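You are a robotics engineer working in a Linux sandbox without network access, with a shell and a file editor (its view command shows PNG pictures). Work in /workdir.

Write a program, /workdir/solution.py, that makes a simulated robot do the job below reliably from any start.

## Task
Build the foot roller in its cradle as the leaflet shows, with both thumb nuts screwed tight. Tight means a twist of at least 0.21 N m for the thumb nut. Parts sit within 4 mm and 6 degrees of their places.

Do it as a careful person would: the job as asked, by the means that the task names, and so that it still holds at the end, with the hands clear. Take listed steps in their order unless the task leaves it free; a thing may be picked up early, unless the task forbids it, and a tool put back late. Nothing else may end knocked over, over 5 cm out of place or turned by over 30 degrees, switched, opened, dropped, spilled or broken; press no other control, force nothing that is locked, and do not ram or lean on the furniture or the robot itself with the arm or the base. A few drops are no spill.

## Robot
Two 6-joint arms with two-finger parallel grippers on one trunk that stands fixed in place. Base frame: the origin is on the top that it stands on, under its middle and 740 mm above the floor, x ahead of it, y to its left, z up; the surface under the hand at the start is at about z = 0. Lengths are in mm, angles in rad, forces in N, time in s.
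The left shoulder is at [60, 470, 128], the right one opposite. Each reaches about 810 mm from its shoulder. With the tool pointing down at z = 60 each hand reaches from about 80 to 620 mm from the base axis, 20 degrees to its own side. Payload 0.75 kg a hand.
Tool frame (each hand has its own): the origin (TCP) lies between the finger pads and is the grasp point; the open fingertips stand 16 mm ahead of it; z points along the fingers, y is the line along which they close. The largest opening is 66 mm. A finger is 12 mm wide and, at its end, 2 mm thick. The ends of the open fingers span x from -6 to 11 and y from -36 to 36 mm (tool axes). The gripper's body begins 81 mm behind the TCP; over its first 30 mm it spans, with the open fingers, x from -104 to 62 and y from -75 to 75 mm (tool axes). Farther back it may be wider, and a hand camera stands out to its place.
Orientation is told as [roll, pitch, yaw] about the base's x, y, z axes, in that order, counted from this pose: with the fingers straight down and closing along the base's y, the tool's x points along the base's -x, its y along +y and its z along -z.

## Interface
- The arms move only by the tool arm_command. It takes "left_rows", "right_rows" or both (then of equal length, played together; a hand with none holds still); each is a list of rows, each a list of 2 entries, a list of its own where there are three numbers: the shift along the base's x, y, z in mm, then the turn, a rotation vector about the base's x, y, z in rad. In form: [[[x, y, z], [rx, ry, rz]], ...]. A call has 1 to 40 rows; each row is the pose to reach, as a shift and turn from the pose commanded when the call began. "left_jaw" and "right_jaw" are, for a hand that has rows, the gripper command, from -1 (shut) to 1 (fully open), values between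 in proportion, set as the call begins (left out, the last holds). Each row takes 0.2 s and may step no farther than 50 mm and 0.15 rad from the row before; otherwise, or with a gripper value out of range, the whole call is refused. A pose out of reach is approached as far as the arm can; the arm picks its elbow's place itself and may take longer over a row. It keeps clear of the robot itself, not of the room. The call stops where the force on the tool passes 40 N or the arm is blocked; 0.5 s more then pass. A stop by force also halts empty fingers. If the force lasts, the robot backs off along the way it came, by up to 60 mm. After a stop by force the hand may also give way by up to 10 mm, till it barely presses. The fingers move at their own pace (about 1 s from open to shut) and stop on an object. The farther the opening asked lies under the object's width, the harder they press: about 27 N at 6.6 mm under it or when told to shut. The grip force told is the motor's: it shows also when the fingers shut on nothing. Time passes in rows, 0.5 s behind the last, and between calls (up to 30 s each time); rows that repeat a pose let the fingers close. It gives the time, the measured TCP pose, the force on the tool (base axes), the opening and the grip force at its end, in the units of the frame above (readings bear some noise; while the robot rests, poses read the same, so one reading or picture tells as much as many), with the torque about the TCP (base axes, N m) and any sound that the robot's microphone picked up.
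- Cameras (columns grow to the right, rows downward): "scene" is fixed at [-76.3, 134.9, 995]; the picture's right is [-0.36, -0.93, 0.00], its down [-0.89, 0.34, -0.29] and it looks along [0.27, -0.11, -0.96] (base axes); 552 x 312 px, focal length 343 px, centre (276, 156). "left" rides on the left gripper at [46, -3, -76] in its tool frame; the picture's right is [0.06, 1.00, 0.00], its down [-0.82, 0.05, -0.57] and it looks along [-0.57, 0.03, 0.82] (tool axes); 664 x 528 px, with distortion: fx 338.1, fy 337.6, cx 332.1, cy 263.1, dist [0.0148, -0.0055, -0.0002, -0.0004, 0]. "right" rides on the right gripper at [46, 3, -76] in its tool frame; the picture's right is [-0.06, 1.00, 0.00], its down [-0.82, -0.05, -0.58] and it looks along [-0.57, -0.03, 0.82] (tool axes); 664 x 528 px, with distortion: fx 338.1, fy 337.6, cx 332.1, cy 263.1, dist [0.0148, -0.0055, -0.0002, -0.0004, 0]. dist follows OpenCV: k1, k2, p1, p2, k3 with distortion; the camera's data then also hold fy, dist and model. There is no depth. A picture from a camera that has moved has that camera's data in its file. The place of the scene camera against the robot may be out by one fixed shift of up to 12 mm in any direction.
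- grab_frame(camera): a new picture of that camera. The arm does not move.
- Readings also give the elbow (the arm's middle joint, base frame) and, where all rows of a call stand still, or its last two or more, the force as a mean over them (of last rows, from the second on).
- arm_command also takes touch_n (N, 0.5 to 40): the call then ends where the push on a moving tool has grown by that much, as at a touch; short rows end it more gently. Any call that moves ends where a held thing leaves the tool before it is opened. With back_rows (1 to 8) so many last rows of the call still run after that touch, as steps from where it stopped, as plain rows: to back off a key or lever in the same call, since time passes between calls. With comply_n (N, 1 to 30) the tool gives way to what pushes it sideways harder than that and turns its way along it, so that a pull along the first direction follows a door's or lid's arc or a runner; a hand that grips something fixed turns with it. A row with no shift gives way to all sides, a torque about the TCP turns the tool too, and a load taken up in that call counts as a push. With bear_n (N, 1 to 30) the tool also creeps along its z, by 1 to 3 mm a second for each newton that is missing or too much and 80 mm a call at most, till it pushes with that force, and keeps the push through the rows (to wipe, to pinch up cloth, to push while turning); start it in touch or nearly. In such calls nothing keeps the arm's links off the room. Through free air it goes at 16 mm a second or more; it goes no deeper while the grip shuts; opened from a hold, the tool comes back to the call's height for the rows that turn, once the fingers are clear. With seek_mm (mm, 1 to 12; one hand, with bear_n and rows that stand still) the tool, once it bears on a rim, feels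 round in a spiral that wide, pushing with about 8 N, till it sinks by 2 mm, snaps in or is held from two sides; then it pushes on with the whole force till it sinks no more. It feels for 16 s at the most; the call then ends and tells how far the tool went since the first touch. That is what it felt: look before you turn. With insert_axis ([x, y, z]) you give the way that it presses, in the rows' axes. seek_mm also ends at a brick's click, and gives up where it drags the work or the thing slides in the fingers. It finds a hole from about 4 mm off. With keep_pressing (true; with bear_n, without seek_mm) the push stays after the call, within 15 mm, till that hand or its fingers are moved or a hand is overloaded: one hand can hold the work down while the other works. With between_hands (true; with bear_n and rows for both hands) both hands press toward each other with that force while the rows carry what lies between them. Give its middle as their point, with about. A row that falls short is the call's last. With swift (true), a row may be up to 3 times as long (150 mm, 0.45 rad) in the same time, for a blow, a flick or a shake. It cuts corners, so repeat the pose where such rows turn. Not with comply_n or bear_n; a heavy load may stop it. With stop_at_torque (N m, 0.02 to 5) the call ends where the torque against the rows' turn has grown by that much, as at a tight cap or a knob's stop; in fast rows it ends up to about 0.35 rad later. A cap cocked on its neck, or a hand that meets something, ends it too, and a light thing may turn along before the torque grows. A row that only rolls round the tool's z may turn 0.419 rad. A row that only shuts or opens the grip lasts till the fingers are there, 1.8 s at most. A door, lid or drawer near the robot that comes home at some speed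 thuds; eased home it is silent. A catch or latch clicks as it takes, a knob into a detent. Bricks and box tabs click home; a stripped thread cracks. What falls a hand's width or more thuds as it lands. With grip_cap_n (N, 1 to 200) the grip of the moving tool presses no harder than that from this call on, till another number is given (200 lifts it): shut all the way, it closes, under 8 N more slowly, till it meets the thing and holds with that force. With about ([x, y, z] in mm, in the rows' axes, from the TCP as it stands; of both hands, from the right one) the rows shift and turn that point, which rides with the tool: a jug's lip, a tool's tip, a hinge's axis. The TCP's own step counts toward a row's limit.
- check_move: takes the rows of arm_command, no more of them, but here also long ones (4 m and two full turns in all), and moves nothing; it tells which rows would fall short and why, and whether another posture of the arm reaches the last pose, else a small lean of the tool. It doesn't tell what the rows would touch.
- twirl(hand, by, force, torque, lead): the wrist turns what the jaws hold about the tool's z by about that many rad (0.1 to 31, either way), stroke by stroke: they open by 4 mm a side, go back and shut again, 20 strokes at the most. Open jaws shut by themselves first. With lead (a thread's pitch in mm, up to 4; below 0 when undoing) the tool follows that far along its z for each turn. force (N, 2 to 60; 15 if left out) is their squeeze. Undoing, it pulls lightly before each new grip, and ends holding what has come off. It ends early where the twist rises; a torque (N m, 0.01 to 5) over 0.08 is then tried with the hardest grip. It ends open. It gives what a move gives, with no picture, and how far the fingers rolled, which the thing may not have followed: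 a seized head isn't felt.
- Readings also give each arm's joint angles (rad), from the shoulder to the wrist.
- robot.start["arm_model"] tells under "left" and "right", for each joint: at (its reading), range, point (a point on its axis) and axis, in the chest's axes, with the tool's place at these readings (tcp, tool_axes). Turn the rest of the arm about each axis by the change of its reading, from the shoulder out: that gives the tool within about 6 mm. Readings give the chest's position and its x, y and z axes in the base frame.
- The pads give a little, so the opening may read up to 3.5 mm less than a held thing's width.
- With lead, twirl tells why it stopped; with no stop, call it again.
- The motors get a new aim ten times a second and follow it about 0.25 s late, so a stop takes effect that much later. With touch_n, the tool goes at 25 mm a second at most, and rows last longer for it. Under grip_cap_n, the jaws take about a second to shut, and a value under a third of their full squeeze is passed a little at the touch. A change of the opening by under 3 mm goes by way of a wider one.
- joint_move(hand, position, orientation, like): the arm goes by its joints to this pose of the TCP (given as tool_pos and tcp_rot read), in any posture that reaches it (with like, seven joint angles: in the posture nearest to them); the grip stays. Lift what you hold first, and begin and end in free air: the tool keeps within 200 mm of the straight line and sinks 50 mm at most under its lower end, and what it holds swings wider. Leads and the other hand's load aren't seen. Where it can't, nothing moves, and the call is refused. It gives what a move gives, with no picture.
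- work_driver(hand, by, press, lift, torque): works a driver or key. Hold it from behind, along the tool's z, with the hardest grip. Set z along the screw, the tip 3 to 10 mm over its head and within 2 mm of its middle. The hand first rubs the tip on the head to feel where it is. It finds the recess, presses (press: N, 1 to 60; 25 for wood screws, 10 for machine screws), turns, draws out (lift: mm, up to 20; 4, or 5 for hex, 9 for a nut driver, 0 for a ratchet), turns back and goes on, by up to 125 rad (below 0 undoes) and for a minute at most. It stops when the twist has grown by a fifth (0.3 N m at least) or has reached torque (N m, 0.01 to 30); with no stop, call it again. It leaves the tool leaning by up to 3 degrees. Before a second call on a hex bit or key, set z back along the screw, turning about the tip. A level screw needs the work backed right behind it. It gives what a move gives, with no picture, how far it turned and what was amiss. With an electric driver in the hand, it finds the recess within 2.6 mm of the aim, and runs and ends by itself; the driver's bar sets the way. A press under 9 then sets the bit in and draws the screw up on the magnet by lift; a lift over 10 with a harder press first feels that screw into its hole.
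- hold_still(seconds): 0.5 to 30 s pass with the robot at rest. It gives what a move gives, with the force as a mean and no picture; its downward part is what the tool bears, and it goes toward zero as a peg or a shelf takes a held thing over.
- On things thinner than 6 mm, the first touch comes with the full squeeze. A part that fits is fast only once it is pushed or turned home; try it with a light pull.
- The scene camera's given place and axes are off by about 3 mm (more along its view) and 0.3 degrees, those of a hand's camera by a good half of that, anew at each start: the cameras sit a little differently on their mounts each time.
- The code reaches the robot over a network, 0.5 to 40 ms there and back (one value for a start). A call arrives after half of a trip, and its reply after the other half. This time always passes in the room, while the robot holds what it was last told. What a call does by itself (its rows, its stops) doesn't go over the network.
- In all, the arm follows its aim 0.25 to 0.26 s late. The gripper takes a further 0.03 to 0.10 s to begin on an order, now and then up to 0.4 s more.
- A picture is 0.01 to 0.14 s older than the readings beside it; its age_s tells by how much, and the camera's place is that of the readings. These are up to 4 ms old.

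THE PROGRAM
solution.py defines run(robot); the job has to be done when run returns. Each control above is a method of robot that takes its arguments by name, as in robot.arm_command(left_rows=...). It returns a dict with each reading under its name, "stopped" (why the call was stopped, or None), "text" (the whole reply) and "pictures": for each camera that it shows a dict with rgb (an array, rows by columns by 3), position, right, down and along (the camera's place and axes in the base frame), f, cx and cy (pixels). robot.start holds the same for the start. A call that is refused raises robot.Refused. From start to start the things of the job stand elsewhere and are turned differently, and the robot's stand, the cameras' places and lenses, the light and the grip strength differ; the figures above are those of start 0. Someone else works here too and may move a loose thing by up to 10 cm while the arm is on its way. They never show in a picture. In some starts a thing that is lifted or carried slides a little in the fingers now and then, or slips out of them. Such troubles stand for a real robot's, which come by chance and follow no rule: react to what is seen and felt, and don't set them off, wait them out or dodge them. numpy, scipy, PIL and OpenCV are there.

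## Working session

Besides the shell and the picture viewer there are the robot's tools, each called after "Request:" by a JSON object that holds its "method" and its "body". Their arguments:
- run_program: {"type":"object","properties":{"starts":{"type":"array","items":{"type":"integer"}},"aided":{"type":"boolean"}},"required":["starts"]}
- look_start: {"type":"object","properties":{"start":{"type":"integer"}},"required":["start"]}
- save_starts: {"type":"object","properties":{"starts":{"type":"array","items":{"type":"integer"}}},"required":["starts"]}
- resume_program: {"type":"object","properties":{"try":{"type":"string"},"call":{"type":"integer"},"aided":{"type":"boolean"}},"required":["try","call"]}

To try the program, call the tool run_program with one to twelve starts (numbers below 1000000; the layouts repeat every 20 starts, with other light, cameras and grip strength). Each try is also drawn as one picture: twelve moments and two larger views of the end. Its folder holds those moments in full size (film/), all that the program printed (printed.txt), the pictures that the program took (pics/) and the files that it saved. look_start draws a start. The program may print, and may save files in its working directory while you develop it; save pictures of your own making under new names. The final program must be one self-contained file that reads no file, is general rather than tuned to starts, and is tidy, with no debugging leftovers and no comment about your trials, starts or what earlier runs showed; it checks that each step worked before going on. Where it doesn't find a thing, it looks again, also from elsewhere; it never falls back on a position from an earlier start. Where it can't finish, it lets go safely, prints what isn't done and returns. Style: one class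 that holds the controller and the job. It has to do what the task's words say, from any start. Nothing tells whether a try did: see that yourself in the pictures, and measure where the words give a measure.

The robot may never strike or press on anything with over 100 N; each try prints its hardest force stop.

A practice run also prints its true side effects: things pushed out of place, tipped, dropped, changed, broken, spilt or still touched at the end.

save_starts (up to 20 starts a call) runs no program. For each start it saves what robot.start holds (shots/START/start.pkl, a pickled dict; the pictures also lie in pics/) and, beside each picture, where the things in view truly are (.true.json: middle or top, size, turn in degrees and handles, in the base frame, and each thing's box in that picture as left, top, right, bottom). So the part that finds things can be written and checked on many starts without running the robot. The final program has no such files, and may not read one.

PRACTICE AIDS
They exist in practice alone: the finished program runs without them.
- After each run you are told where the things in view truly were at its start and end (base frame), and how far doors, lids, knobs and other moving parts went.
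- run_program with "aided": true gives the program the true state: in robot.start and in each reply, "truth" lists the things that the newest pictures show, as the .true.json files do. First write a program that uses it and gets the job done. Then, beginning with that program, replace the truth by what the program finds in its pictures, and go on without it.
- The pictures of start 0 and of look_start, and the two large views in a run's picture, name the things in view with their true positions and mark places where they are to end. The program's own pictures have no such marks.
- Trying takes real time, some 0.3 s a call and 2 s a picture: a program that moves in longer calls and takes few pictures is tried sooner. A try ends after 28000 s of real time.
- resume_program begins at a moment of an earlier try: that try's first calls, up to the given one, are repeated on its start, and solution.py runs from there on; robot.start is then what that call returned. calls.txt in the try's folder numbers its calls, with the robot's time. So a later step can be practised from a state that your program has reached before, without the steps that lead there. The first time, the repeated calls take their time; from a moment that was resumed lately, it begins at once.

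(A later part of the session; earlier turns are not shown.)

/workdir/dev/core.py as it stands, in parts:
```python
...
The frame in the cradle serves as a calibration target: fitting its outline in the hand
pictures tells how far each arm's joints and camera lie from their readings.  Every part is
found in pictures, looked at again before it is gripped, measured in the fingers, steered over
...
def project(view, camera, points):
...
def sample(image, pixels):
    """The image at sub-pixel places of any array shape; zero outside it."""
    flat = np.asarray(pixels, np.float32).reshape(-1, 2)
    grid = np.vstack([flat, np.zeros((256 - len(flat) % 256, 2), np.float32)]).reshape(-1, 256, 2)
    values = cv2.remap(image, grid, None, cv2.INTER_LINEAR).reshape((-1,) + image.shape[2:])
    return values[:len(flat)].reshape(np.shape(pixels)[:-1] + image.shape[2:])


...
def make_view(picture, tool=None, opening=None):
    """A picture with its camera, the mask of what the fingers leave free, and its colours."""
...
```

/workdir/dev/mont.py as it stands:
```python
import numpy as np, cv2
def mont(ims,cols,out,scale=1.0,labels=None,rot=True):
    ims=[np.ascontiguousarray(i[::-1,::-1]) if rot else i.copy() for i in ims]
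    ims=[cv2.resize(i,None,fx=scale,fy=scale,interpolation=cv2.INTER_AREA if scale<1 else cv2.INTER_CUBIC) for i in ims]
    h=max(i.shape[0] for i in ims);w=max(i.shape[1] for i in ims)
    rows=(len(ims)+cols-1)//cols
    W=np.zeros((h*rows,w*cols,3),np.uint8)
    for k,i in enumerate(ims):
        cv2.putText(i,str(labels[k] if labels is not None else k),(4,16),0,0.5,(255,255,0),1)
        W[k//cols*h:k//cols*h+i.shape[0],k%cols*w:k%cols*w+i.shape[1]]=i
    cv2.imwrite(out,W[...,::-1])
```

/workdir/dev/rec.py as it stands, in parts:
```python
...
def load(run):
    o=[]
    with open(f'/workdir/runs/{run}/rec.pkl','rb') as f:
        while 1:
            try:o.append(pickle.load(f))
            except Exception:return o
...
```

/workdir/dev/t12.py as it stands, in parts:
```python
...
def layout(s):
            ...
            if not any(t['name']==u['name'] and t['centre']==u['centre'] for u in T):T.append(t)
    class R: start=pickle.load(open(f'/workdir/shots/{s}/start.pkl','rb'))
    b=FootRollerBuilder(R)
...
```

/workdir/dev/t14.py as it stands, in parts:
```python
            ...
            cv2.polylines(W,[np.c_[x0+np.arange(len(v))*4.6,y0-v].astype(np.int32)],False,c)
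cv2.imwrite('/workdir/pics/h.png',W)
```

Request:
{"method": "run_program", "body": {"starts": [0,1,2,3,4,5,6,7,10,11,12,15], "aided": true}}

```text
start 0: the program ran to its end; ended at 208 s after 183 calls; force stops 0; side effects: fr axle0 is still touched; picture: runs/010_start0/film.png
truly, at the start (base frame, mm): upper cheek middle [390.0, -213.0, 7.0], turned 97.0 degrees; axle middle [409.0, 277.0, 69.0], turned -88.0 degrees; axle middle [410.0, 232.0, 69.0], turned -88.0 degrees; axle middle [411.0, 187.0, 69.0], turned -88.0 degrees; ribbed roller middle [135.0, 80.0, 25.0], turned -159.0 degrees; ribbed roller middle [287.0, 241.0, 25.0], turned 100.0 degrees; ribbed roller middle [205.0, 318.0, 25.0], turned -134.0 degrees; ribbed roller middle [391.0, 67.0, 25.0], turned 2.0 degrees; fluted bead middle [300.0, -217.0, 16.0], turned -37.0 degrees; fluted bead middle [412.0, -70.0, 16.0], turned 108.0 degrees; fluted bead middle [181.0, -60.0, 16.0], turned -124.0 degrees; thumb nut middle [104.0, -233.0, 11.0], turned 43.0 degrees; thumb nut middle [231.0, -322.0, 11.0], turned 63.0 degrees; roller frame middle [280.0, 30.0, 81.0], turned -90.0 degrees; axle holder middle [410.0, 232.0, 18.0], turned -88.0 degrees; roller leaflet middle [568.0, 62.0, 133.0], turned -90.0 degrees
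truly, at the end (base frame, mm): upper cheek middle [390.0, -213.0, 7.0], turned 97.0 degrees; axle middle [279.0, -18.0, 92.0], turned -92.0 degrees; axle middle [409.0, 232.0, 69.0], turned -87.0 degrees; axle middle [411.0, 187.0, 69.0], turned -87.0 degrees; ribbed roller middle [135.0, 80.0, 25.0], turned -159.0 degrees; ribbed roller middle [391.0, 67.0, 25.0], turned 2.0 degrees; fluted bead middle [300.0, -217.0, 16.0], turned -37.0 degrees; fluted bead middle [412.0, -70.0, 16.0], turned 108.0 degrees; fluted bead middle [181.0, -60.0, 16.0], turned -124.0 degrees; thumb nut middle [104.0, -233.0, 11.0], turned 43.0 degrees; thumb nut middle [231.0, -322.0, 11.0], turned 63.0 degrees; roller frame middle [280.0, 30.0, 81.0], turned -90.0 degrees; roller leaflet middle [568.0, 62.0, 133.0], turned -90.0 degrees; axle holder middle [409.0, 232.0, 18.0], turned -87.0 degrees
failed axle

start 1: the program ran to its end; ended at 268 s after 198 calls; force stops 0; side effects: none; picture: runs/010_start1/film.png
truly, at the start (base frame, mm): upper cheek middle [125.0, -188.0, 7.0], turned -47.0 degrees; axle middle [386.0, 313.0, 69.0], turned -97.0 degrees; axle middle [380.0, 268.0, 69.0], turned -97.0 degrees; axle middle [374.0, 223.0, 69.0], turned -97.0 degrees; ribbed roller middle [147.0, 68.0, 25.0], turned -152.0 degrees; ribbed roller middle [163.0, 336.0, 25.0], turned 127.0 degrees; ribbed roller middle [228.0, 212.0, 25.0], turned 42.0 degrees; ribbed roller middle [352.0, 386.0, 25.0], turned 67.0 degrees; fluted bead middle [336.0, -362.0, 16.0], turned -61.0 degrees; fluted bead middle [530.0, -228.0, 16.0], turned 86.0 degrees; fluted bead middle [267.0, -382.0, 16.0], turned 121.0 degrees; thumb nut middle [411.0, -82.0, 11.0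], turned -140.0 degrees; thumb nut middle [395.0, -150.0, 11.0], turned -105.0 degrees; roller frame middle [280.0, 30.0, 81.0], turned -90.0 degrees; axle holder middle [380.0, 268.0, 18.0], turned -97.0 degrees; roller leaflet middle [556.0, 28.0, 133.0], turned -90.0 degrees
truly, at the end (base frame, mm): upper cheek middle [125.0, -188.0, 7.0], turned -47.0 degrees; axle middle [281.0, 30.0, 76.0], turned -94.0 degrees; axle middle [281.0, 74.0, 76.0], turned -153.0 degrees; axle middle [280.0, -17.0, 76.0], turned -91.0 degrees; ribbed roller middle [281.0, 74.0, 51.0], turned -165.0 degrees; ribbed roller middle [281.0, 73.0, 100.0], turned 92.0 degrees; ribbed roller middle [228.0, 212.0, 25.0], turned 42.0 degrees; ribbed roller middle [352.0, 386.0, 25.0], turned 67.0 degrees; fluted bead middle [281.0, 30.0, 42.0], turned 12.0 degrees; fluted bead middle [530.0, -228.0, 16.0], turned 86.0 degrees; fluted bead middle [267.0, -382.0, 16.0], turned 121.0 degrees; thumb nut middle [411.0, -82.0, 11.0], turned -140.0 degrees; thumb nut middle [395.0, -150.0, 11.0], turned -105.0 degrees; roller frame middle [280.0, 30.0, 81.0], turned -90.0 degrees; roller leaflet middle [556.0, 28.0, 133.0], turned -90.0 degrees; axle holder middle [374.0, 271.0, 18.0], turned -98.0 degrees

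start 2: the program ran to its end; ended at 245 s after 171 calls; force stops 0; side effects: none; picture: runs/010_start2/film.png
truly, at the start (base frame, mm): upper cheek middle [445.0, -357.0, 7.0], turned 74.0 degrees; axle middle [449.0, 269.0, 69.0], turned -88.0 degrees; axle middle [451.0, 224.0, 69.0], turned -88.0 degrees; axle middle [453.0, 179.0, 69.0], turned -88.0 degrees; ribbed roller middle [458.0, 372.0, 25.0], turned 63.0 degrees; ribbed roller middle [184.0, 202.0, 25.0], turned 115.0 degrees; ribbed roller middle [603.0, 248.0, 25.0], turned -69.0 degrees; ribbed roller middle [320.0, 218.0, 25.0], turned 156.0 degrees; fluted bead middle [154.0, -208.0, 16.0], turned -160.0 degrees; fluted bead middle [204.0, -44.0, 16.0], turned -160.0 degrees; fluted bead middle [459.0, -111.0, 16.0], turned -150.0 degrees; thumb nut middle [310.0, -334.0, 11.0], turned -123.0 degrees; thumb nut middle [436.0, -8.0, 11.0], turned 126.0 degrees; roller frame middle [330.0, -20.0, 81.0], turned -90.0 degrees; axle holder middle [451.0, 224.0, 18.0], turned -88.0 degrees; roller leaflet middle [615.0, -62.0, 133.0], turned -92.0 degrees
truly, at the end (base frame, mm): upper cheek middle [445.0, -357.0, 7.0], turned 74.0 degrees; axle middle [330.0, -66.0, 76.0], turned -115.0 degrees; axle middle [330.0, -20.0, 76.0], turned -121.0 degrees; axle middle [329.0, 25.0, 76.0], turned -143.0 degrees; ribbed roller middle [329.0, 24.0, 100.0], turned -14.0 degrees; ribbed roller middle [184.0, 202.0, 25.0], turned 115.0 degrees; ribbed roller middle [603.0, 248.0, 25.0], turned -69.0 degrees; ribbed roller middle [329.0, 26.0, 51.0], turned 107.0 degrees; fluted bead middle [154.0, -208.0, 16.0], turned -160.0 degrees; fluted bead middle [204.0, -44.0,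 16.0], turned -160.0 degrees; fluted bead middle [330.0, -20.0, 42.0], turned -104.0 degrees; thumb nut middle [310.0, -334.0, 11.0], turned -123.0 degrees; thumb nut middle [436.0, -8.0, 11.0], turned 126.0 degrees; roller frame middle [330.0, -20.0, 81.0], turned -90.0 degrees; roller leaflet middle [615.0, -62.0, 133.0], turned -92.0 degrees; axle holder middle [445.0, 228.0, 18.0], turned -88.0 degrees

start 3: the program ran to its end; ended at 269 s after 191 calls; force stops 0; side effects: none; picture: runs/010_start3/film.png
truly, at the start (base frame, mm): upper cheek middle [314.0, -298.0, 7.0], turned -87.0 degrees; axle middle [257.0, 224.0, 69.0], turned -108.0 degrees; axle middle [243.0, 181.0, 69.0], turned -108.0 degrees; axle middle [229.0, 138.0, 69.0], turned -108.0 degrees; ribbed roller middle [266.0, 23.0, 25.0], turned 90.0 degrees; ribbed roller middle [98.0, 106.0, 25.0], turned -99.0 degrees; ribbed roller middle [26.0, 249.0, 25.0], turned 84.0 degrees; ribbed roller middle [147.0, 234.0, 25.0], turned 55.0 degrees; fluted bead middle [287.0, -94.0, 16.0], turned 160.0 degrees; fluted bead middle [227.0, -372.0, 16.0], turned 150.0 degrees; fluted bead middle [234.0, -269.0, 16.0], turned 98.0 degrees; thumb nut middle [167.0, -303.0, 11.0], turned -23.0 degrees; thumb nut middle [226.0, -491.0, 11.0], turned -75.0 degrees; axle holder middle [243.0, 181.0, 18.0], turned -108.0 degrees; large dark block middle [197.0, 754.0, 10.0], turned -100.0 degrees; roller leaflet middle [463.0, -69.0, 133.0], turned -89.0 degrees
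truly, at the end (base frame, mm): upper cheek middle [314.0, -298.0, 7.0], turned -87.0 degrees; axle middle [179.0, -115.0, 76.0], turned -123.0 degrees; axle middle [180.0, -69.0, 76.0], turned -117.0 degrees; axle middle [181.0, -24.0, 76.0], turned -131.0 degrees; ribbed roller middle [181.0, -23.0, 51.0], turned 134.0 degrees; ribbed roller middle [181.0, -25.0, 100.0], turned -105.0 degrees; ribbed roller middle [26.0, 249.0, 25.0], turned 84.0 degrees; ribbed roller middle [147.0, 234.0, 25.0], turned 55.0 degrees; fluted bead middle [180.0, -69.0, 42.0], turned -165.0 degrees; fluted bead middle [227.0, -372.0, 16.0], turned 150.0 degrees; fluted bead middle [234.0, -269.0, 16.0], turned 98.0 degrees; thumb nut middle [167.0, -303.0, 11.0], turned -23.0 degrees; thumb nut middle [226.0, -491.0, 11.0], turned -75.0 degrees; roller frame middle [180.0, -70.0, 81.0], turned -90.0 degrees; roller leaflet middle [463.0, -69.0, 133.0], turned -89.0 degrees; axle holder middle [239.0, 189.0, 18.0], turned -108.0 degrees

start 4: the program ran to its end; ended at 257 s after 177 calls; force stops 0; side effects: none; picture: runs/010_start4/film.png
truly, at the start (base frame, mm): upper cheek middle [381.0, -119.0, 7.0], turned -78.0 degrees; axle middle [386.0, 376.0, 69.0], turned -122.0 degrees; axle middle [362.0, 338.0, 69.0], turned -122.0 degrees; axle middle [338.0, 300.0, 69.0], turned -122.0 degrees; ribbed roller middle [235.0, 419.0, 25.0], turned -30.0 degrees; ribbed roller middle [90.0, 265.0, 25.0], turned 173.0 degrees; ribbed roller middle [191.0, 187.0, 25.0], turned -171.0 degrees; ribbed roller middle [513.0, 395.0, 25.0], turned -74.0 degrees; fluted bead middle [201.0, 6.0, 16.0], turned -19.0 degrees; fluted bead middle [289.0, -208.0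, 16.0], turned -118.0 degrees; fluted bead middle [254.0, -139.0, 16.0], turned 162.0 degrees; thumb nut middle [120.0, 130.0, 11.0], turned 9.0 degrees; thumb nut middle [286.0, -359.0, 11.0], turned -106.0 degrees; roller frame middle [280.0, 30.0, 81.0], turned -90.0 degrees; roller leaflet middle [541.0, -50.0, 133.0], turned -90.0 degrees; axle holder middle [362.0, 338.0, 18.0], turned -122.0 degrees
truly, at the end (base frame, mm): upper cheek middle [381.0, -119.0, 7.0], turned -78.0 degrees; axle middle [280.0, 75.0, 76.0], turned 171.0 degrees; axle middle [280.0, -16.0, 76.0], turned 92.0 degrees; axle middle [279.0, 30.0, 76.0], turned -180.0 degrees; ribbed roller middle [280.0, 74.0, 100.0], turned -102.0 degrees; ribbed roller middle [90.0, 265.0, 25.0], turned 173.0 degrees; ribbed roller middle [191.0, 187.0, 25.0], turned -171.0 degrees; fluted bead middle [279.0, 30.0, 42.0], turned 57.0 degrees; fluted bead middle [289.0, -208.0, 16.0], turned -118.0 degrees; fluted bead middle [254.0, -139.0, 16.0], turned 162.0 degrees; thumb nut middle [120.0, 130.0, 11.0], turned 9.0 degrees; thumb nut middle [286.0, -359.0, 11.0], turned -106.0 degrees; roller frame middle [280.0, 30.0, 81.0], turned -90.0 degrees; roller leaflet middle [541.0, -50.0, 133.0], turned -90.0 degrees; axle holder middle [356.0, 341.0, 18.0], turned -123.0 degrees

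start 5: the program ran to its end; ended at 247 s after 175 calls; force stops 0; side effects: none; picture: runs/010_start5/film.png
truly, at the start (base frame, mm): upper cheek middle [416.0, -297.0, 7.0], turned -167.0 degrees; axle middle [410.0, 311.0, 69.0], turned -96.0 degrees; axle middle [405.0, 266.0, 69.0], turned -96.0 degrees; axle middle [401.0, 221.0, 69.0], turned -96.0 degrees; ribbed roller middle [370.0, 109.0, 25.0], turned -180.0 degrees; ribbed roller middle [157.0, 220.0, 25.0], turned 115.0 degrees; ribbed roller middle [328.0, 218.0, 25.0], turned -72.0 degrees; ribbed roller middle [290.0, 397.0, 25.0], turned -150.0 degrees; fluted bead middle [359.0, -137.0, 16.0], turned -62.0 degrees; fluted bead middle [407.0, 22.0, 16.0], turned -23.0 degrees; fluted bead middle [21.0, -179.0, 16.0], turned -34.0 degrees; thumb nut middle [172.0, -278.0, 11.0], turned -46.0 degrees; thumb nut middle [221.0, -216.0, 11.0], turned 0.0 degrees; roller frame middle [280.0, 30.0, 81.0], turned -90.0 degrees; axle holder middle [406.0, 266.0, 18.0], turned -96.0 degrees; roller leaflet middle [565.0, 59.0, 133.0], turned -87.0 degrees
truly, at the end (base frame, mm): upper cheek middle [416.0, -297.0, 7.0], turned -167.0 degrees; axle middle [280.0, 30.0, 76.0], turned -95.0 degrees; axle middle [279.0, 76.0, 76.0], turned -152.0 degrees; axle middle [280.0, -16.0, 76.0], turned -92.0 degrees; ribbed roller middle [370.0, 109.0, 25.0], turned -180.0 degrees; ribbed roller middle [279.0, 75.0, 100.0], turned 96.0 degrees; ribbed roller middle [328.0, 218.0, 25.0], turned -72.0 degrees; ribbed roller middle [279.0, 76.0, 51.0], turned 135.0 degrees; fluted bead middle [359.0, -137.0, 16.0], turned -62.0 degrees; fluted bead middle [280.0, 30.0, 42.0],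 turned -60.0 degrees; fluted bead middle [21.0, -179.0, 16.0], turned -34.0 degrees; thumb nut middle [172.0, -278.0, 11.0], turned -46.0 degrees; thumb nut middle [221.0, -216.0, 11.0], turned 0.0 degrees; roller frame middle [280.0, 30.0, 81.0], turned -90.0 degrees; roller leaflet middle [565.0, 59.0, 133.0], turned -87.0 degrees; axle holder middle [399.0, 270.0, 18.0], turned -96.0 degrees

start 6: the program ran to its end; ended at 244 s after 171 calls; force stops 0; side effects: none; picture: runs/010_start6/film.png
truly, at the start (base frame, mm): upper cheek middle [437.0, -430.0, 7.0], turned 31.0 degrees; axle middle [404.0, 297.0, 69.0], turned -80.0 degrees; axle middle [412.0, 253.0, 69.0], turned -80.0 degrees; axle middle [421.0, 208.0, 69.0], turned -80.0 degrees; ribbed roller middle [174.0, 101.0, 25.0], turned 146.0 degrees; ribbed roller middle [409.0, 128.0, 25.0], turned -162.0 degrees; ribbed roller middle [526.0, 343.0, 25.0], turned -106.0 degrees; ribbed roller middle [249.0, 281.0, 25.0], turned 26.0 degrees; fluted bead middle [443.0, -6.0, 16.0], turned -25.0 degrees; fluted bead middle [207.0, -401.0, 16.0], turned 133.0 degrees; fluted bead middle [433.0, -224.0, 16.0], turned 35.0 degrees; thumb nut middle [58.0, -110.0, 11.0], turned -136.0 degrees; thumb nut middle [314.0, -283.0, 11.0], turned -10.0 degrees; roller frame middle [330.0, -20.0, 81.0], turned -90.0 degrees; axle holder middle [412.0, 253.0, 18.0], turned -80.0 degrees; roller leaflet middle [603.0, -117.0, 133.0], turned -96.0 degrees
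truly, at the end (base frame, mm): upper cheek middle [437.0, -430.0, 7.0], turned 31.0 degrees; axle middle [329.0, -65.0, 76.0], turned -130.0 degrees; axle middle [331.0, -21.0, 76.0], turned -120.0 degrees; axle middle [330.0, 25.0, 76.0], turned -132.0 degrees; ribbed roller middle [329.0, 25.0, 51.0], turned 132.0 degrees; ribbed roller middle [409.0, 128.0, 25.0], turned -162.0 degrees; ribbed roller middle [526.0, 343.0, 25.0], turned -106.0 degrees; ribbed roller middle [330.0, 24.0, 100.0], turned -19.0 degrees; fluted bead middle [443.0, -6.0, 16.0], turned -25.0 degrees; fluted bead middle [207.0, -401.0, 16.0], turned 133.0 degrees; fluted bead middle [331.0, -20.0, 42.0], turned 92.0 degrees; thumb nut middle [58.0, -110.0, 11.0], turned -136.0 degrees; thumb nut middle [314.0, -283.0, 11.0], turned -10.0 degrees; roller frame middle [330.0, -19.0, 81.0], turned -90.0 degrees; roller leaflet middle [603.0, -117.0, 133.0], turned -96.0 degrees; axle holder middle [407.0, 258.0, 18.0], turned -79.0 degrees

start 7: the program ran to its end; ended at 191 s after 163 calls; force stops 0; side effects: fr axle2 is still touched; picture: runs/010_start7/film.png
truly, at the start (base frame, mm): upper cheek middle [393.0, -199.0, 7.0], turned -109.0 degrees; axle middle [370.0, 323.0, 69.0], turned -113.0 degrees; axle middle [353.0, 281.0, 69.0], turned -113.0 degrees; axle middle [335.0, 240.0, 69.0], turned -113.0 degrees; ribbed roller middle [175.0, 109.0, 25.0], turned -89.0 degrees; ribbed roller middle [230.0, 299.0, 25.0], turned 120.0 degrees; ribbed roller middle [397.0, 70.0, 25.0], turned -129.0 degrees; fluted bead middle [292.0, -166.0, 16.0], turned -89.0 degrees; fluted bead middle [187.0, -235.0, 16.0], turned 64.0 degrees; fluted bead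 middle [262.0, -369.0, 16.0], turned 79.0 degrees; thumb nut middle [175.0, -355.0, 11.0], turned 81.0 degrees; thumb nut middle [187.0, -134.0, 11.0], turned 51.0 degrees; roller frame middle [280.0, 30.0, 81.0], turned -90.0 degrees; axle holder middle [353.0, 282.0, 18.0], turned -113.0 degrees; roller leaflet middle [566.0, 16.0, 133.0], turned -88.0 degrees
truly, at the end (base frame, mm): upper cheek middle [393.0, -199.0, 7.0], turned -109.0 degrees; axle middle [370.0, 324.0, 69.0], turned -114.0 degrees; axle middle [351.0, 283.0, 69.0], turned -114.0 degrees; axle middle [279.0, -15.0, 90.0], turned -105.0 degrees; ribbed roller middle [175.0, 109.0, 25.0], turned -89.0 degrees; ribbed roller middle [463.0, 320.0, 25.0], turned 133.0 degrees; ribbed roller middle [230.0, 299.0, 25.0], turned 120.0 degrees; ribbed roller middle [397.0, 70.0, 25.0], turned -129.0 degrees; fluted bead middle [292.0, -166.0, 16.0], turned -89.0 degrees; fluted bead middle [187.0, -235.0, 16.0], turned 64.0 degrees; fluted bead middle [262.0, -369.0, 16.0], turned 79.0 degrees; thumb nut middle [175.0, -355.0, 11.0], turned 81.0 degrees; thumb nut middle [187.0, -134.0, 11.0], turned 51.0 degrees; roller frame middle [280.0, 30.0, 81.0], turned -90.0 degrees; roller leaflet middle [566.0, 16.0, 133.0], turned -88.0 degrees; axle holder middle [351.0, 283.0, 18.0], turned -114.0 degrees
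failed axle

start 10: the program ran to its end; ended at 287 s after 171 calls; force stops 0; side effects: fr base tipped; picture: runs/010_start10/film.png
truly, at the start (base frame, mm): upper cheek middle [472.0, -303.0, 7.0], turned 1.0 degrees; axle middle [358.0, 263.0, 69.0], turned -63.0 degrees; axle middle [379.0, 223.0, 69.0], turned -63.0 degrees; axle middle [399.0, 183.0, 69.0], turned -63.0 degrees; ribbed roller middle [313.0, 378.0, 25.0], turned -147.0 degrees; ribbed roller middle [208.0, 129.0, 25.0], turned -24.0 degrees; ribbed roller middle [483.0, 407.0, 25.0], turned -142.0 degrees; ribbed roller middle [409.0, 52.0, 25.0], turned 15.0 degrees; fluted bead middle [343.0, -219.0, 16.0], turned 105.0 degrees; fluted bead middle [470.0, -2.0, 16.0], turned -179.0 degrees; thumb nut middle [232.0, -241.0, 11.0], turned 157.0 degrees; thumb nut middle [158.0, -28.0, 11.0], turned 143.0 degrees; roller frame middle [330.0, -20.0, 81.0], turned -90.0 degrees; axle holder middle [379.0, 223.0, 18.0], turned -63.0 degrees; roller leaflet middle [621.0, -15.0, 133.0], turned -90.0 degrees
truly, at the end (base frame, mm): upper cheek middle [195.0, -19.0, 24.0], turned 92.0 degrees; axle middle [358.0, 263.0, 69.0], turned -63.0 degrees; axle middle [379.0, 223.0, 69.0], turned -63.0 degrees; axle middle [399.0, 183.0, 69.0], turned -63.0 degrees; ribbed roller middle [313.0, 378.0, 25.0], turned -147.0 degrees; ribbed roller middle [208.0, 129.0, 25.0], turned -24.0 degrees; ribbed roller middle [483.0, 407.0, 25.0], turned -142.0 degrees; ribbed roller middle [409.0, 52.0, 25.0], turned 15.0 degrees; fluted bead middle [343.0, -219.0, 16.0], turned 105.0 degrees; fluted bead middle [252.0, -393.0, 16.0], turned 95.0 degrees; fluted bead middle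 [470.0, -2.0, 16.0], turned -179.0 degrees; thumb nut middle [232.0, -241.0, 11.0], turned 157.0 degrees; thumb nut middle [176.0, -101.0, 22.0], turned -91.0 degrees; roller frame middle [252.0, -19.0, 30.0], turned -91.0 degrees; roller leaflet middle [621.0, -15.0, 133.0], turned -90.0 degrees; axle holder middle [379.0, 223.0, 18.0], turned -63.0 degrees

start 11: the program ran to its end; ended at 122 s after 73 calls; force stops 0; side effects: none; picture: runs/010_start11/film.png
truly, at the start (base frame, mm): upper cheek middle [390.0, -285.0, 7.0], turned -65.0 degrees; axle middle [415.0, 323.0, 69.0], turned -97.0 degrees; axle middle [410.0, 279.0, 69.0], turned -97.0 degrees; axle middle [405.0, 234.0, 69.0], turned -97.0 degrees; ribbed roller middle [207.0, 447.0, 25.0], turned 59.0 degrees; ribbed roller middle [353.0, -59.0, 25.0], turned 2.0 degrees; ribbed roller middle [423.0, 104.0, 25.0], turned 114.0 degrees; ribbed roller middle [356.0, 147.0, 25.0], turned -110.0 degrees; fluted bead middle [403.0, 42.0, 16.0], turned 5.0 degrees; fluted bead middle [76.0, -202.0, 16.0], turned -33.0 degrees; fluted bead middle [245.0, -304.0, 16.0], turned -65.0 degrees; thumb nut middle [206.0, 139.0, 11.0], turned 170.0 degrees; thumb nut middle [269.0, -198.0, 11.0], turned 53.0 degrees; roller frame middle [280.0, 30.0, 81.0], turned -90.0 degrees; roller leaflet middle [572.0, 42.0, 133.0], turned -89.0 degrees; axle holder middle [410.0, 279.0, 18.0], turned -97.0 degrees
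truly, at the end (base frame, mm): upper cheek middle [280.0, 29.0, 133.0], turned -90.0 degrees; axle middle [415.0, 323.0, 69.0], turned -97.0 degrees; axle middle [410.0, 279.0, 69.0], turned -97.0 degrees; axle middle [405.0, 234.0, 69.0], turned -97.0 degrees; ribbed roller middle [207.0, 447.0, 25.0], turned 59.0 degrees; ribbed roller middle [353.0, -59.0, 25.0], turned 2.0 degrees; ribbed roller middle [423.0, 104.0, 25.0], turned 114.0 degrees; ribbed roller middle [356.0, 147.0, 25.0], turned -110.0 degrees; fluted bead middle [403.0, 42.0, 16.0], turned 5.0 degrees; fluted bead middle [76.0, -202.0, 16.0], turned -33.0 degrees; fluted bead middle [245.0, -304.0, 16.0], turned -65.0 degrees; thumb nut middle [206.0, 139.0, 11.0], turned 170.0 degrees; thumb nut middle [269.0, -198.0, 11.0], turned 53.0 degrees; roller frame middle [280.0, 30.0, 81.0], turned -90.0 degrees; roller leaflet middle [572.0, 42.0, 133.0], turned -89.0 degrees; axle holder middle [410.0, 279.0, 18.0], turned -97.0 degrees
failed nut

start 12: the program ran to its end; ended at 128 s after 79 calls; force stops 0; side effects: none; picture: runs/010_start12/film.png
truly, at the start (base frame, mm): upper cheek middle [328.0, -380.0, 7.0], turned 170.0 degrees; axle middle [311.0, 197.0, 69.0], turned -86.0 degrees; axle middle [314.0, 152.0, 69.0], turned -86.0 degrees; axle middle [317.0, 107.0, 69.0], turned -86.0 degrees; ribbed roller middle [105.0, -33.0, 25.0], turned 17.0 degrees; ribbed roller middle [122.0, 115.0, 25.0], turned 101.0 degrees; ribbed roller middle [263.0, 355.0, 25.0], turned 178.0 degrees; ribbed roller middle [169.0, 226.0, 25.0], turned -63.0 degrees; fluted bead middle [324.0, -155.0, 16.0], turned -141.0 degrees; fluted bead middle [71.0, -213.0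, 16.0], turned 30.0 degrees; fluted bead middle [380.0, -67.0, 16.0], turned 73.0 degrees; thumb nut middle [252.0, -290.0, 11.0], turned 136.0 degrees; thumb nut middle [403.0, -255.0, 11.0], turned 7.0 degrees; roller leaflet middle [521.0, -7.0, 133.0], turned -89.0 degrees; axle holder middle [314.0, 152.0, 18.0], turned -86.0 degrees; roller frame middle [230.0, -20.0, 81.0], turned -90.0 degrees
truly, at the end (base frame, mm): upper cheek middle [231.0, -21.0, 133.0], turned -90.0 degrees; axle middle [311.0, 197.0, 69.0], turned -86.0 degrees; axle middle [314.0, 152.0, 69.0], turned -86.0 degrees; axle middle [317.0, 107.0, 69.0], turned -86.0 degrees; ribbed roller middle [105.0, -33.0, 25.0], turned 17.0 degrees; ribbed roller middle [122.0, 115.0, 25.0], turned 101.0 degrees; ribbed roller middle [263.0, 355.0, 25.0], turned 178.0 degrees; ribbed roller middle [169.0, 226.0, 25.0], turned -63.0 degrees; fluted bead middle [71.0, -213.0, 16.0], turned 30.0 degrees; fluted bead middle [380.0, -67.0, 16.0], turned 73.0 degrees; thumb nut middle [252.0, -290.0, 11.0], turned 136.0 degrees; thumb nut middle [403.0, -255.0, 11.0], turned 7.0 degrees; roller frame middle [230.0, -20.0, 81.0], turned -90.0 degrees; axle holder middle [314.0, 152.0, 18.0], turned -86.0 degrees; roller leaflet middle [521.0, -7.0, 133.0], turned -89.0 degrees
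failed nut

start 15: the program ran to its end; ended at 127 s after 76 calls; force stops 0; side effects: none; picture: runs/010_start15/film.png
truly, at the start (base frame, mm): upper cheek middle [507.0, -453.0, 7.0], turned 175.0 degrees; axle middle [461.0, 213.0, 69.0], turned -104.0 degrees; axle middle [451.0, 169.0, 69.0], turned -104.0 degrees; axle middle [440.0, 125.0, 69.0], turned -104.0 degrees; ribbed roller middle [320.0, 185.0, 25.0], turned 152.0 degrees; ribbed roller middle [389.0, 311.0, 25.0], turned -80.0 degrees; ribbed roller middle [466.0, 347.0, 25.0], turned -18.0 degrees; ribbed roller middle [268.0, 316.0, 25.0], turned -63.0 degrees; fluted bead middle [121.0, -166.0, 16.0], turned -75.0 degrees; fluted bead middle [228.0, -243.0, 16.0], turned 10.0 degrees; fluted bead middle [338.0, -412.0, 16.0], turned -179.0 degrees; thumb nut middle [394.0, 5.0, 11.0], turned -51.0 degrees; thumb nut middle [161.0, -11.0, 11.0], turned -162.0 degrees; roller frame middle [330.0, -20.0, 81.0], turned -90.0 degrees; axle holder middle [451.0, 169.0, 18.0], turned -104.0 degrees; roller leaflet middle [533.0, -143.0, 133.0], turned -91.0 degrees
truly, at the end (base frame, mm): upper cheek middle [331.0, -19.0, 133.0], turned -90.0 degrees; axle middle [461.0, 213.0, 69.0], turned -104.0 degrees; axle middle [451.0, 169.0, 69.0], turned -104.0 degrees; axle middle [440.0, 125.0, 69.0], turned -104.0 degrees; ribbed roller middle [320.0, 185.0, 25.0], turned 152.0 degrees; ribbed roller middle [389.0, 311.0, 25.0], turned -80.0 degrees; ribbed roller middle [466.0, 347.0, 25.0], turned -18.0 degrees; ribbed roller middle [268.0, 316.0, 25.0], turned -63.0 degrees; fluted bead middle [121.0, -166.0, 16.0], turned -75.0 degrees; fluted bead middle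 [228.0, -243.0, 16.0], turned 10.0 degrees; fluted bead middle [338.0, -412.0, 16.0], turned -179.0 degrees; thumb nut middle [394.0, 5.0, 11.0], turned -51.0 degrees; thumb nut middle [161.0, -11.0, 11.0], turned -162.0 degrees; roller frame middle [330.0, -20.0, 81.0], turned -90.0 degrees; roller leaflet middle [533.0, -143.0, 133.0], turned -91.0 degrees; axle holder middle [451.0, 169.0, 18.0], turned -104.0 degrees
failed nut
```

```bash
cd /workdir/runs && grep -A60 'PLAN nut' 010_start10/log.txt | cut -c1-170 | head -42; grep -A3 'CHECKPOINT cheek' 010_start1[125]/log.txt | cut -c1-200
```

```text
[74 126] PLAN nut [-83.4   0.  139.5] right 0.00 [162.12 -27.71]
[76 129] close nut 52 1.00 [-0.07 -1.74 -1.61  0.    0.   -0.  ] [162.05 -29.44  -2.03] ([158.0, -28.0, 11.0], 143.0, 0, [0.0, 21.0])
[79 132] steer 2 [-0.31  0.53] z 4.90
[81 133] pre-grip [ 0.06  0.63 -0.04  0.01  0.01 -0.  ]
[82 135] grip [-0.24  0.33 -0.45  0.    0.01 -0.  ] 28.50 33.30 ([158.0, -28.0, 11.0], 143.0, 0, [0.0, 21.0])
[83 137] lifted 28.50 None [161.68 -30.01  42.35] ([158.0, -29.0, 55.0], 143.0, 1, [44.0, 66.0])
[85 140] held 24 0.89 [-0.37 -0.64  0.2   0.04 -1.74 -0.01] [334.66 -77.6  167.76] ([332.0, -77.0, 179.0], 156.0, 1, [168.0, 190.0])
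[85 140] sight 119 0.88 [ 0.12 -0.5   0.52] [1.3  0.28 2.17]
[90 145] steer 3 [-0.21 -0.11] z 7.20
[93 147] sunk [0. 0.] [-0.   -0.68 -3.83] 0.02 13.23 ([331.0, -103.0, 157.0], 163.0, 0, [146.0, 167.0])
[93 147] CHECKPOINT nut
[95 148] cap Tz -0.02 s5 9 F 5.90 28.80 [-0.03 -0.29 -2.3 ] 7.9 (166.0, 0, [146.0, 167.0])
[96 151] fwd Tz 0.11 s5 11 F 6.10 27.30 [ 0.63  0.04 -4.96] 5.3 (-23.0, 1, [145.0, 167.0])
[98 156] back Tz -0.04 s5 -6 F 0.10 41.50 [ 2.09 -0.44 -4.37] 5.9 (-85.0, 19, [141.0, 171.0])
[101 158] steer 3 [ 0.08 -0.28] z -5.70
[103 165] fwd Tz 0.05 s5 17 F 0.00 0.00 [-1.28  0.28 -7.44] 2.8 (-91.0, 96, [5.0, 40.0])
[105 170] back Tz -0.04 s5 -6 F 0.20 42.40 [-1.25 -0.31 -7.46] 2.8 (-91.0, 96, [5.0, 40.0])
[107 172] steer 2 [ 0.32 -0.02] z -7.20
[109 178] fwd Tz 0.07 s5 19 F 1.30 0.00 [ 1.01  0.88 -7.83] 2.5 (-91.0, 96, [5.0, 40.0])
[111 184] back Tz -0.06 s5 -9 F 0.00 42.10 [ 1.26  0.81 -7.83] 2.5 (-91.0, 96, [5.0, 40.0])
[113 185] steer 2 [ 0.34 -0.11] z -7.80
[115 192] fwd Tz 0.07 s5 17 F 3.30 0.00 [-0.77  0.46 -7.95] 2.3 (-91.0, 96, [5.0, 40.0])
[117 197] back Tz -0.06 s5 -10 F 0.10 41.90 [ 0.3  -0.43 -7.97] 2.3 (-91.0, 96, [5.0, 40.0])
[117 197] steer 0 [-0.06  0.74] z -8.00
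[119 204] fwd Tz 0.04 s5 15 F 0.10 0.10 [-0.05 -0.15 -8.26] 2.0 (-91.0, 96, [5.0, 40.0])
[121 209] back Tz -0.06 s5 -4 F 0.00 41.60 [-0.73  0.1  -7.75] 2.5 (-91.0, 96, [5.0, 40.0])
[123 210] steer 2 [ 0.13 -0.5 ] z -8.20
[125 217] fwd Tz 0.07 s5 22 F 9.00 0.10 [ 1.    0.46 -8.75] 1.6 (-91.0, 96, [5.0, 40.0])
[127 222] back Tz -0.10 s5 -5 F 0.00 42.20 [ 2.17  1.21 -7.82] 2.5 (-91.0, 96, [5.0, 40.0])
[129 224] steer 2 [-0.06 -0.3 ] z -8.00
[131 231] fwd Tz 0.03 s5 20 F 2.80 0.00 [-1.21 -0.16 -8.87] 1.4 (-91.0, 96, [5.0, 40.0])
[133 236] back Tz -0.04 s5 -9 F 0.00 42.30 [-1.26 -0.22 -8.76] 1.5 (-91.0, 96, [5.0, 40.0])
[135 237] steer 2 [0.69 0.34] z -8.80
[137 244] fwd Tz 0.05 s5 22 F 25.20 0.10 [ 0.36  0.67 -8.84] 1.5 (-91.0, 96, [5.0, 40.0])
[139 249] back Tz -0.04 s5 -8 F 0.10 42.40 [ 0.81  0.28 -7.45] 2.9 (-91.0, 96, [5.0, 40.0])
[139 249] steer 0 [-0.58  0.02] z -7.50
[141 256] fwd Tz 0.04 s5 19 F 0.90 0.10 [ 0.04 -0.46 -8.97] 1.4 (-91.0, 96, [5.0, 40.0])
[143 261] back Tz -0.04 s5 -6 F 0.10 41.70 [ 0.39 -0.33 -8.67] 1.7 (-91.0, 96, [5.0, 40.0])
[143 261] steer 0 [-0.14  0.67] z -8.70
[145 266] cap Tz -0.04 s5 3 F 0.00 0.00 [ 0.91  0.6  -8.74] 1.6 (-91.0, 96, [5.0, 40.0])
[146 266] inc 0.02 Tz 0.08 s5 14 F 0.00 0.00 [ 0.61  0.7  -8.74] 1.6 (-91.0, 96, [5.0, 40.0])
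[147 267] inc 0.02 Tz 0.12 s5 14 F 0.10 0.00 [ 0.09 -0.54 -8.37] 2.0 (-91.0, 96, [5.0, 40.0])
010_start11/log.txt:[73 122] CHECKPOINT cheek
010_start11/log.txt-[73 122] CHECKPOINT nut
--
010_start12/log.txt:[79 128] CHECKPOINT cheek
010_start12/log.txt-[79 128] CHECKPOINT nut
--
010_start15/log.txt:[76 127] CHECKPOINT cheek
010_start15/log.txt-[76 127] CHECKPOINT nut
```

```bash
cd /workdir/runs && for s in 0 7; do sed -n 3,19p 010_start$s/log.txt | cut -c1-190; done; for s in 1 2 3 4 5 6 10 11 12 15; do echo $s $(grep -E 'PLAN|sunk' 010_start$s/log.txt | awk '{ if ($3=="PLAN") printf " %s:", $4; else printf "x"}'); done
```

```text
[44 78] stock [283.59  33.1 ] [('axle', [413.0, 193.0]), ('axle', [412.0, 237.0]), ('axle', [410.0, 283.0]), ('roller', [393.0, 71.0]), ('roller', [138.0, 80.0]), ('roller', [288.0, 245.0]),
[44 78] CHECKPOINT stock
[44 78] PLAN axle [-46.   0.  13.] left 0.00 [409.96 282.83]
[47 98] close axle 38 0.53 [-1.    1.55 -0.11 -0.    0.    0.  ] [408.95 284.38   6.12] ([409.0, 277.0, 69.0], -88.0, 0, [6.0, 131.0])
[49 101] STOPPED stopped in row 1 (right hand): the arm was blocked (upper arm on something outside); the commanded pose is now the measured one [409.53 279.7   91.31]
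[52 103] steer 4 [0.34 0.6 ] z 5.30
[54 105] pre-grip [ 1.45  0.43  0.83  0.02  0.   -0.02]
[55 106] grip [ 1.34  0.73 -0.07  0.03  0.   -0.02] 10.40 27.30 ([410.0, 278.0, 69.0], -88.0, 1, [6.0, 132.0])
[56 108] lifted 10.40 None [412.39 280.04  56.92] ([411.0, 275.0, 120.0], -88.0, 2, [57.0, 183.0])
[58 112] held 41 0.98 [-1.31  0.22  0.11  3.41  1.26  0.06] [286.46 -18.68  51.53] ([282.0, -21.0, 114.0], -92.0, 1, [51.0, 176.0])
[58 112] sight 84 0.97 [-0.3   0.05  0.36] [ 0.05  0.12 -0.39]
[65 118] steer 5 [ 0.1  -0.11] z 9.30
[66 119] sunk [0. 0.] [-3.62 -2.38  5.52] 0.01 17.90 ([281.0, -19.0, 94.0], -92.0, 1, [31.0, 157.0])
[68 120] held 40 0.98 [-0.05  0.   -0.34  0.89 -1.9   0.02] [285.44 -12.29  32.6 ] ([281.0, -16.0, 94.0], -92.0, 1, [31.0, 157.0])
[80 129] steer 11 [ 0.04 -1.36] z 11.00
[81 130] sunk [0. 0.] [-2.3  -0.26  2.97] 0.00 15.25 ([280.0, -19.0, 91.0], -92.0, 0, [28.0, 154.0])
[83 132] held 39 0.93 [-0.1   0.09  0.44 -1.82  1.65 -0.04] [286.34 -13.4   35.46] ([282.0, -17.0, 97.0], -92.0, 1, [35.0, 160.0])
[44 79] CHECKPOINT stock
[44 79] PLAN axle [-46.   0.  13.] left 0.00 [339.8  241.09]
[46 96] close axle 37 0.51 [-2.29  0.11 -0.03  0.    0.01 -0.  ] [337.5  241.2    5.67] ([335.0, 240.0, 69.0], -113.0, 0, [6.0, 131.0])
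[48 98] steer 1 [0.08 0.42] z 5.20
[49 99] pre-grip [-0.04 -0.64  1.04  0.01  0.01 -0.01]
[50 101] grip [-0.24 -0.43  0.04  0.01  0.02 -0.01] 10.60 33.00 ([337.0, 240.0, 69.0], -113.0, 1, [6.0, 132.0])
[51 103] lifted 10.60 None [338.79 240.1   50.37] ([339.0, 239.0, 113.0], -113.0, 1, [51.0, 176.0])
[52 104] STOPPED stopped in row 3 (right hand): the arm was blocked (upper arm on something outside); the commanded pose is now the measured one [340.75 234.98 163.63]
[53 104] held 27 0.56 [ 0.68  0.27  0.09 -2.24 -6.29 -0.04] [341.16 238.25  57.28] ([341.0, 236.0, 121.0], -113.0, 1, [58.0, 184.0])
[53 104] sight 6 0.27 [ 0.08  0.19 -0.08] [0.2  0.09 0.1 ]
[58 112] steer 3 [0.36 0.36] z 16.80
[58 112] sunk [0. 0.] [-3.04 -0.83 16.79] 0.03 13.88 ([280.0, -18.0, 105.0], -106.0, 2, [42.0, 167.0])
[60 113] held 46 0.98 [-0.01  0.04 -0.05 -1.   -0.69 -0.02] [287.09 -17.04  42.  ] ([282.0, -17.0, 104.0], -106.0, 2, [41.0, 166.0])
[68 119] steer 8 [0.04 0.49] z 13.50
[69 120] sunk [0. 0.] [ 1.16 -0.27 -0.28] 0.01 16.45 ([280.0, -15.0, 87.0], -106.0, 1, [24.0, 150.0])
[71 121] held 44 0.96 [-1.06  0.    0.08  0.64 -9.72  0.02] [284.42 -12.84  29.85] ([281.0, -14.0, 92.0], -105.0, 1, [29.0, 154.0])
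[78 127] steer 7 [-0.27 -0.74] z 7.80
1 axle:x axle:x axle:x roller:xx roller:xx bead:xx
2 axle:x axle:x axle:x roller:xx roller:xx bead:xx
3 axle:x axle:x axle:x roller:xx roller:xx bead:xx
4 axle:x axle:x axle:x roller:xx roller:xx bead:xx
5 axle:x axle:x axle:x roller:xx roller:xx bead:xx
6 axle:x axle:x axle:x roller:xx roller:xx bead:xx
10 cheek:xx nut:x
11 cheek:xx
12 cheek:xx
15 cheek:xx
```

```bash
cd /workdir/dev && python - <<'E'
from rec import *
L=load('010_start10')
for n in range(93,104):
    name,k,r=L[n]
    T={t['name']:t for t in r.get('truth',[]) if t['name'] in('roller frame','upper cheek')}
    print(n,name,{a:b for a,b in k.items() if 'rows' not in a},r.get('time'),r.get('right_tool_pos'),r.get('right_opening'),r.get('right_ft_force'),[(t['centre'],t['tilt']) for t in T.values()])
L=load('010_start0')
print(L[49][2]['text'][:1400])
for n in range(1,50):
    r=L[n][2]
    if 'right_elbow' in r and 'right_rows' in L[n][1]:print(n,r['right_elbow'],'press' in r['text'],end=';')
E
sed -n 1,3p ../runs/010_start0/log.txt | cut -c1-200; grep -c STOPPED ../runs/010*/log.txt | tr '\n' ' '
```

```text
93 arm_command {} 147.1 [333.2, -106.8, 163.2] 27.9 [-2.2, -3.9, 8.5] [([331.0, -20.0, 133.0], 0), ([330.0, -20.0, 81.0], 0)]
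94 grab_frame {'camera': 'right'} None None None None [([331.0, -20.0, 133.0], 0), ([330.0, -20.0, 81.0], 0)]
95 arm_command {'grip_cap_n': 6, 'right_jaw': -1.0} 148.3 [332.9, -106.7, 157.8] 28.8 [-4.2, -3.2, 3.1] [([331.0, -20.0, 133.0], 0), ([330.0, -20.0, 81.0], 0)]
96 arm_command {} 151.2 [333.4, -107.3, 155.2] 27.3 [-0.7, -0.9, 2.9] [([332.0, -20.0, 133.0], 1), ([331.0, -20.0, 81.0], 1)]
97 arm_command {'right_jaw': 0.2727272727272727} 152.5 [333.9, -107.4, 155.2] 41.5 [-1.7, -2.5, 0.6] [([330.0, -20.0, 133.0], 0), ([330.0, -20.0, 81.0], 0)]
98 arm_command {} 155.9 [334.6, -107.6, 155.8] 41.5 [-2.3, -3.3, 0.5] [([294.0, -19.0, 134.0], 19), ([312.0, -20.0, 85.0], 19)]
99 arm_command {} 156.6 [333.6, -107.3, 154.8] 41.5 [0.2, -1.2, 0.4] [([293.0, -19.0, 134.0], 19), ([311.0, -20.0, 85.0], 19)]
100 arm_command {} 157.4 [333.5, -107.3, 154.8] 41.5 [-0.2, -0.3, 1.2] [([292.0, -19.0, 134.0], 19), ([311.0, -20.0, 85.0], 19)]
101 arm_command {} 158.1 [332.7, -106.7, 154.4] 41.5 [-0.7, 0.1, 0.5] [([289.0, -19.0, 133.0], 21), ([309.0, -20.0, 85.0], 21)]
102 arm_command {'grip_cap_n': 6, 'right_jaw': -1.0} 161.6 [332.3, -106.5, 154.3] 0.0 [-0.9, -1.8, 0.1] [([195.0, -19.0, 24.0], 90), ([252.0, -19.0, 30.0], 96)]
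103 arm_command {} 165.0 [331.6, -107.1, 152.7] 0.0 [0.0, -1.0, -0.5] [([195.0, -19.0, 24.0], 90), ([252.0, -19.0, 30.0], 96)]
time: 100.9
left_tool_pos: [409.4, 273.9, 93.1]
left_tcp_rot: [0.005, -0.003, -1.471]
left_ft_force: [0.0, 0.4, 0.1]
left_ft_torque: [0.07, 0.04, -0.04]
left_opening: 32.0
left_finger_force: 0.0
left_joint angles: [0.511, 0.216, 0.0, 1.749, 0.0, 1.171, -0.96]
left_elbow: [167.1, 410.7, 408.4]
right_tool_pos: [232.8, -371.6, 257.1]
right_tcp_rot: [-0.023, 0.065, 0.471]
right_ft_force: [0.1, 0.6, 1.0]
right_ft_torque: [0.0, 0.08, 0.04]
right_opening: 65.8
right_finger_force: 0.0
right_joint angles: [0.538, -0.48, 0.0, 1.934, -0.019, 1.754, 0.061]
right_elbow: [-14.0, -513.9, 422.7]
left joints allow a turn about the tool's z of: [2.094, -4.014]
the right upper arm leant on something, up to 40 N
chest position: [-0.0, 0.1, 127.9]
chest axes: [[1.0, -0.0001, 0.0], [0.0001, 1.0, 0.0], [0.0, 0.0, 1.0]]
hardest press of base, trunk or arm so far: 39 N
stops so far: 3
stopped in row 1 (right hand): the arm was blocked (upper arm on something outside); the commanded pose is now the measured one
10 [70.9, -460.2, 433.9] False;12 [46.8, -476.6, 434.0] False;14 [38.2, -503.5, 430.5] False;16 [27.2, -511.2, 427.4] False;18 [14.4, -512.9, 426.9] True;32 [144.4, -280.8, 348.8] True;34 [141.5, -279.9, 352.3] True;36 [147.1, -267.0, 338.8] True;38 [116.8, -271.3, 357.0] True;40 [98.5, -359.4, 409.9] True;42 [158.5, -272.7, 344.9] True;44 [-4.4, -514.0, 425.4] True;45 [-14.0, -513.9, 422.7] True;[18 25] STOPPED stopped in row 5 (right hand): the arm was blocked (upper arm on something outside); the commanded pose is now the measured one [ 207.  -315.6  274. ]
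[44 78] STOPPED stopped in row 14 (right hand): the arm was blocked (upper arm on something outside); the commanded pose is now the measured one [ 242.09 -341.95  262.14]
[44 78] stock [283.59  33.1 ] [('axle', [413.0, 193.0]), ('axle', [412.0, 237.0]), ('axle', [410.0, 283.0]), ('roller', [393.0, 71.0]), ('roller', [138.0, 80.0]), ('roller', [288.0, 245.0]), ('roller'
../runs/010_start0/log.txt:3 ../runs/010_start1/log.txt:0 ../runs/010_start10/log.txt:0 ../runs/010_start11/log.txt:0 ../runs/010_start12/log.txt:0 ../runs/010_start15/log.txt:0 ../runs/010_start2/log.txt:0 ../runs/010_start3/log.txt:0 ../runs/010_start4/log.txt:0 ../runs/010_start5/log.txt:0 ../runs/010_start6/log.txt:0 ../runs/010_start7/log.txt:2 
```

View /workdir/runs/010_start10/film.png

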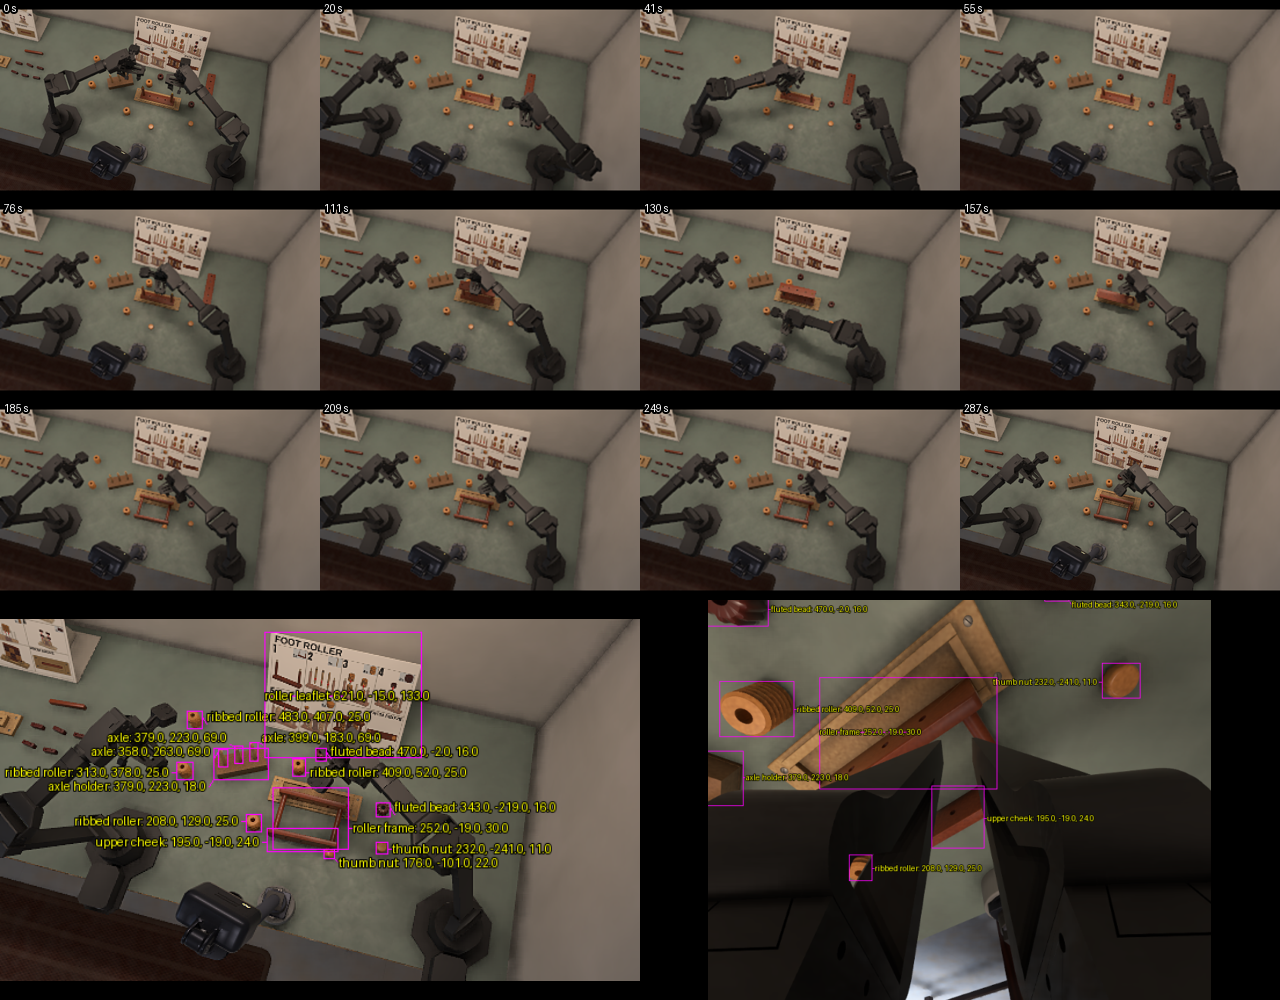

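```bash
cd /workdir/dev && cat > t19.py <<'E'
from core import *
import pickle,json
from mont import mont
ims=[]
for s,(fx,fy) in ((0,(280,30)),(10,(330,-20)),(3,(180,-70))):
    r=pickle.load(open(f'/workdir/shots/{s}/start.pkl','rb'))
    v=make_view(r['pictures']['scene'])
    X,Y=np.meshgrid(np.arange(700,-600,-3.),np.arange(700,-800,-3.),indexing='ij')
    im=sample(np.asarray(r['pictures']['scene']['rgb']),project(v,v.camera,np.dstack([X+fx,Y+fy,0*X])))
    im=np.ascontiguousarray(np.clip(im*1.5,0,255).astype(np.uint8))
    for g in range(-700,701,100):
        k=int((700-g)/3);im[k:k+1,::6]=255;im[::6,k:k+1]=255
        cv2.putText(im,str(g//100),(k,10),0,.35,(255,255,0));cv2.putText(im,str(g//100),(0,k),0,.35,(255,255,0))
    ims.append(im)
mont(ims,3,'/workdir/pics/h.png',1,['','',''],rot=False)
E
python t19.py
```

```text
(no output)
```

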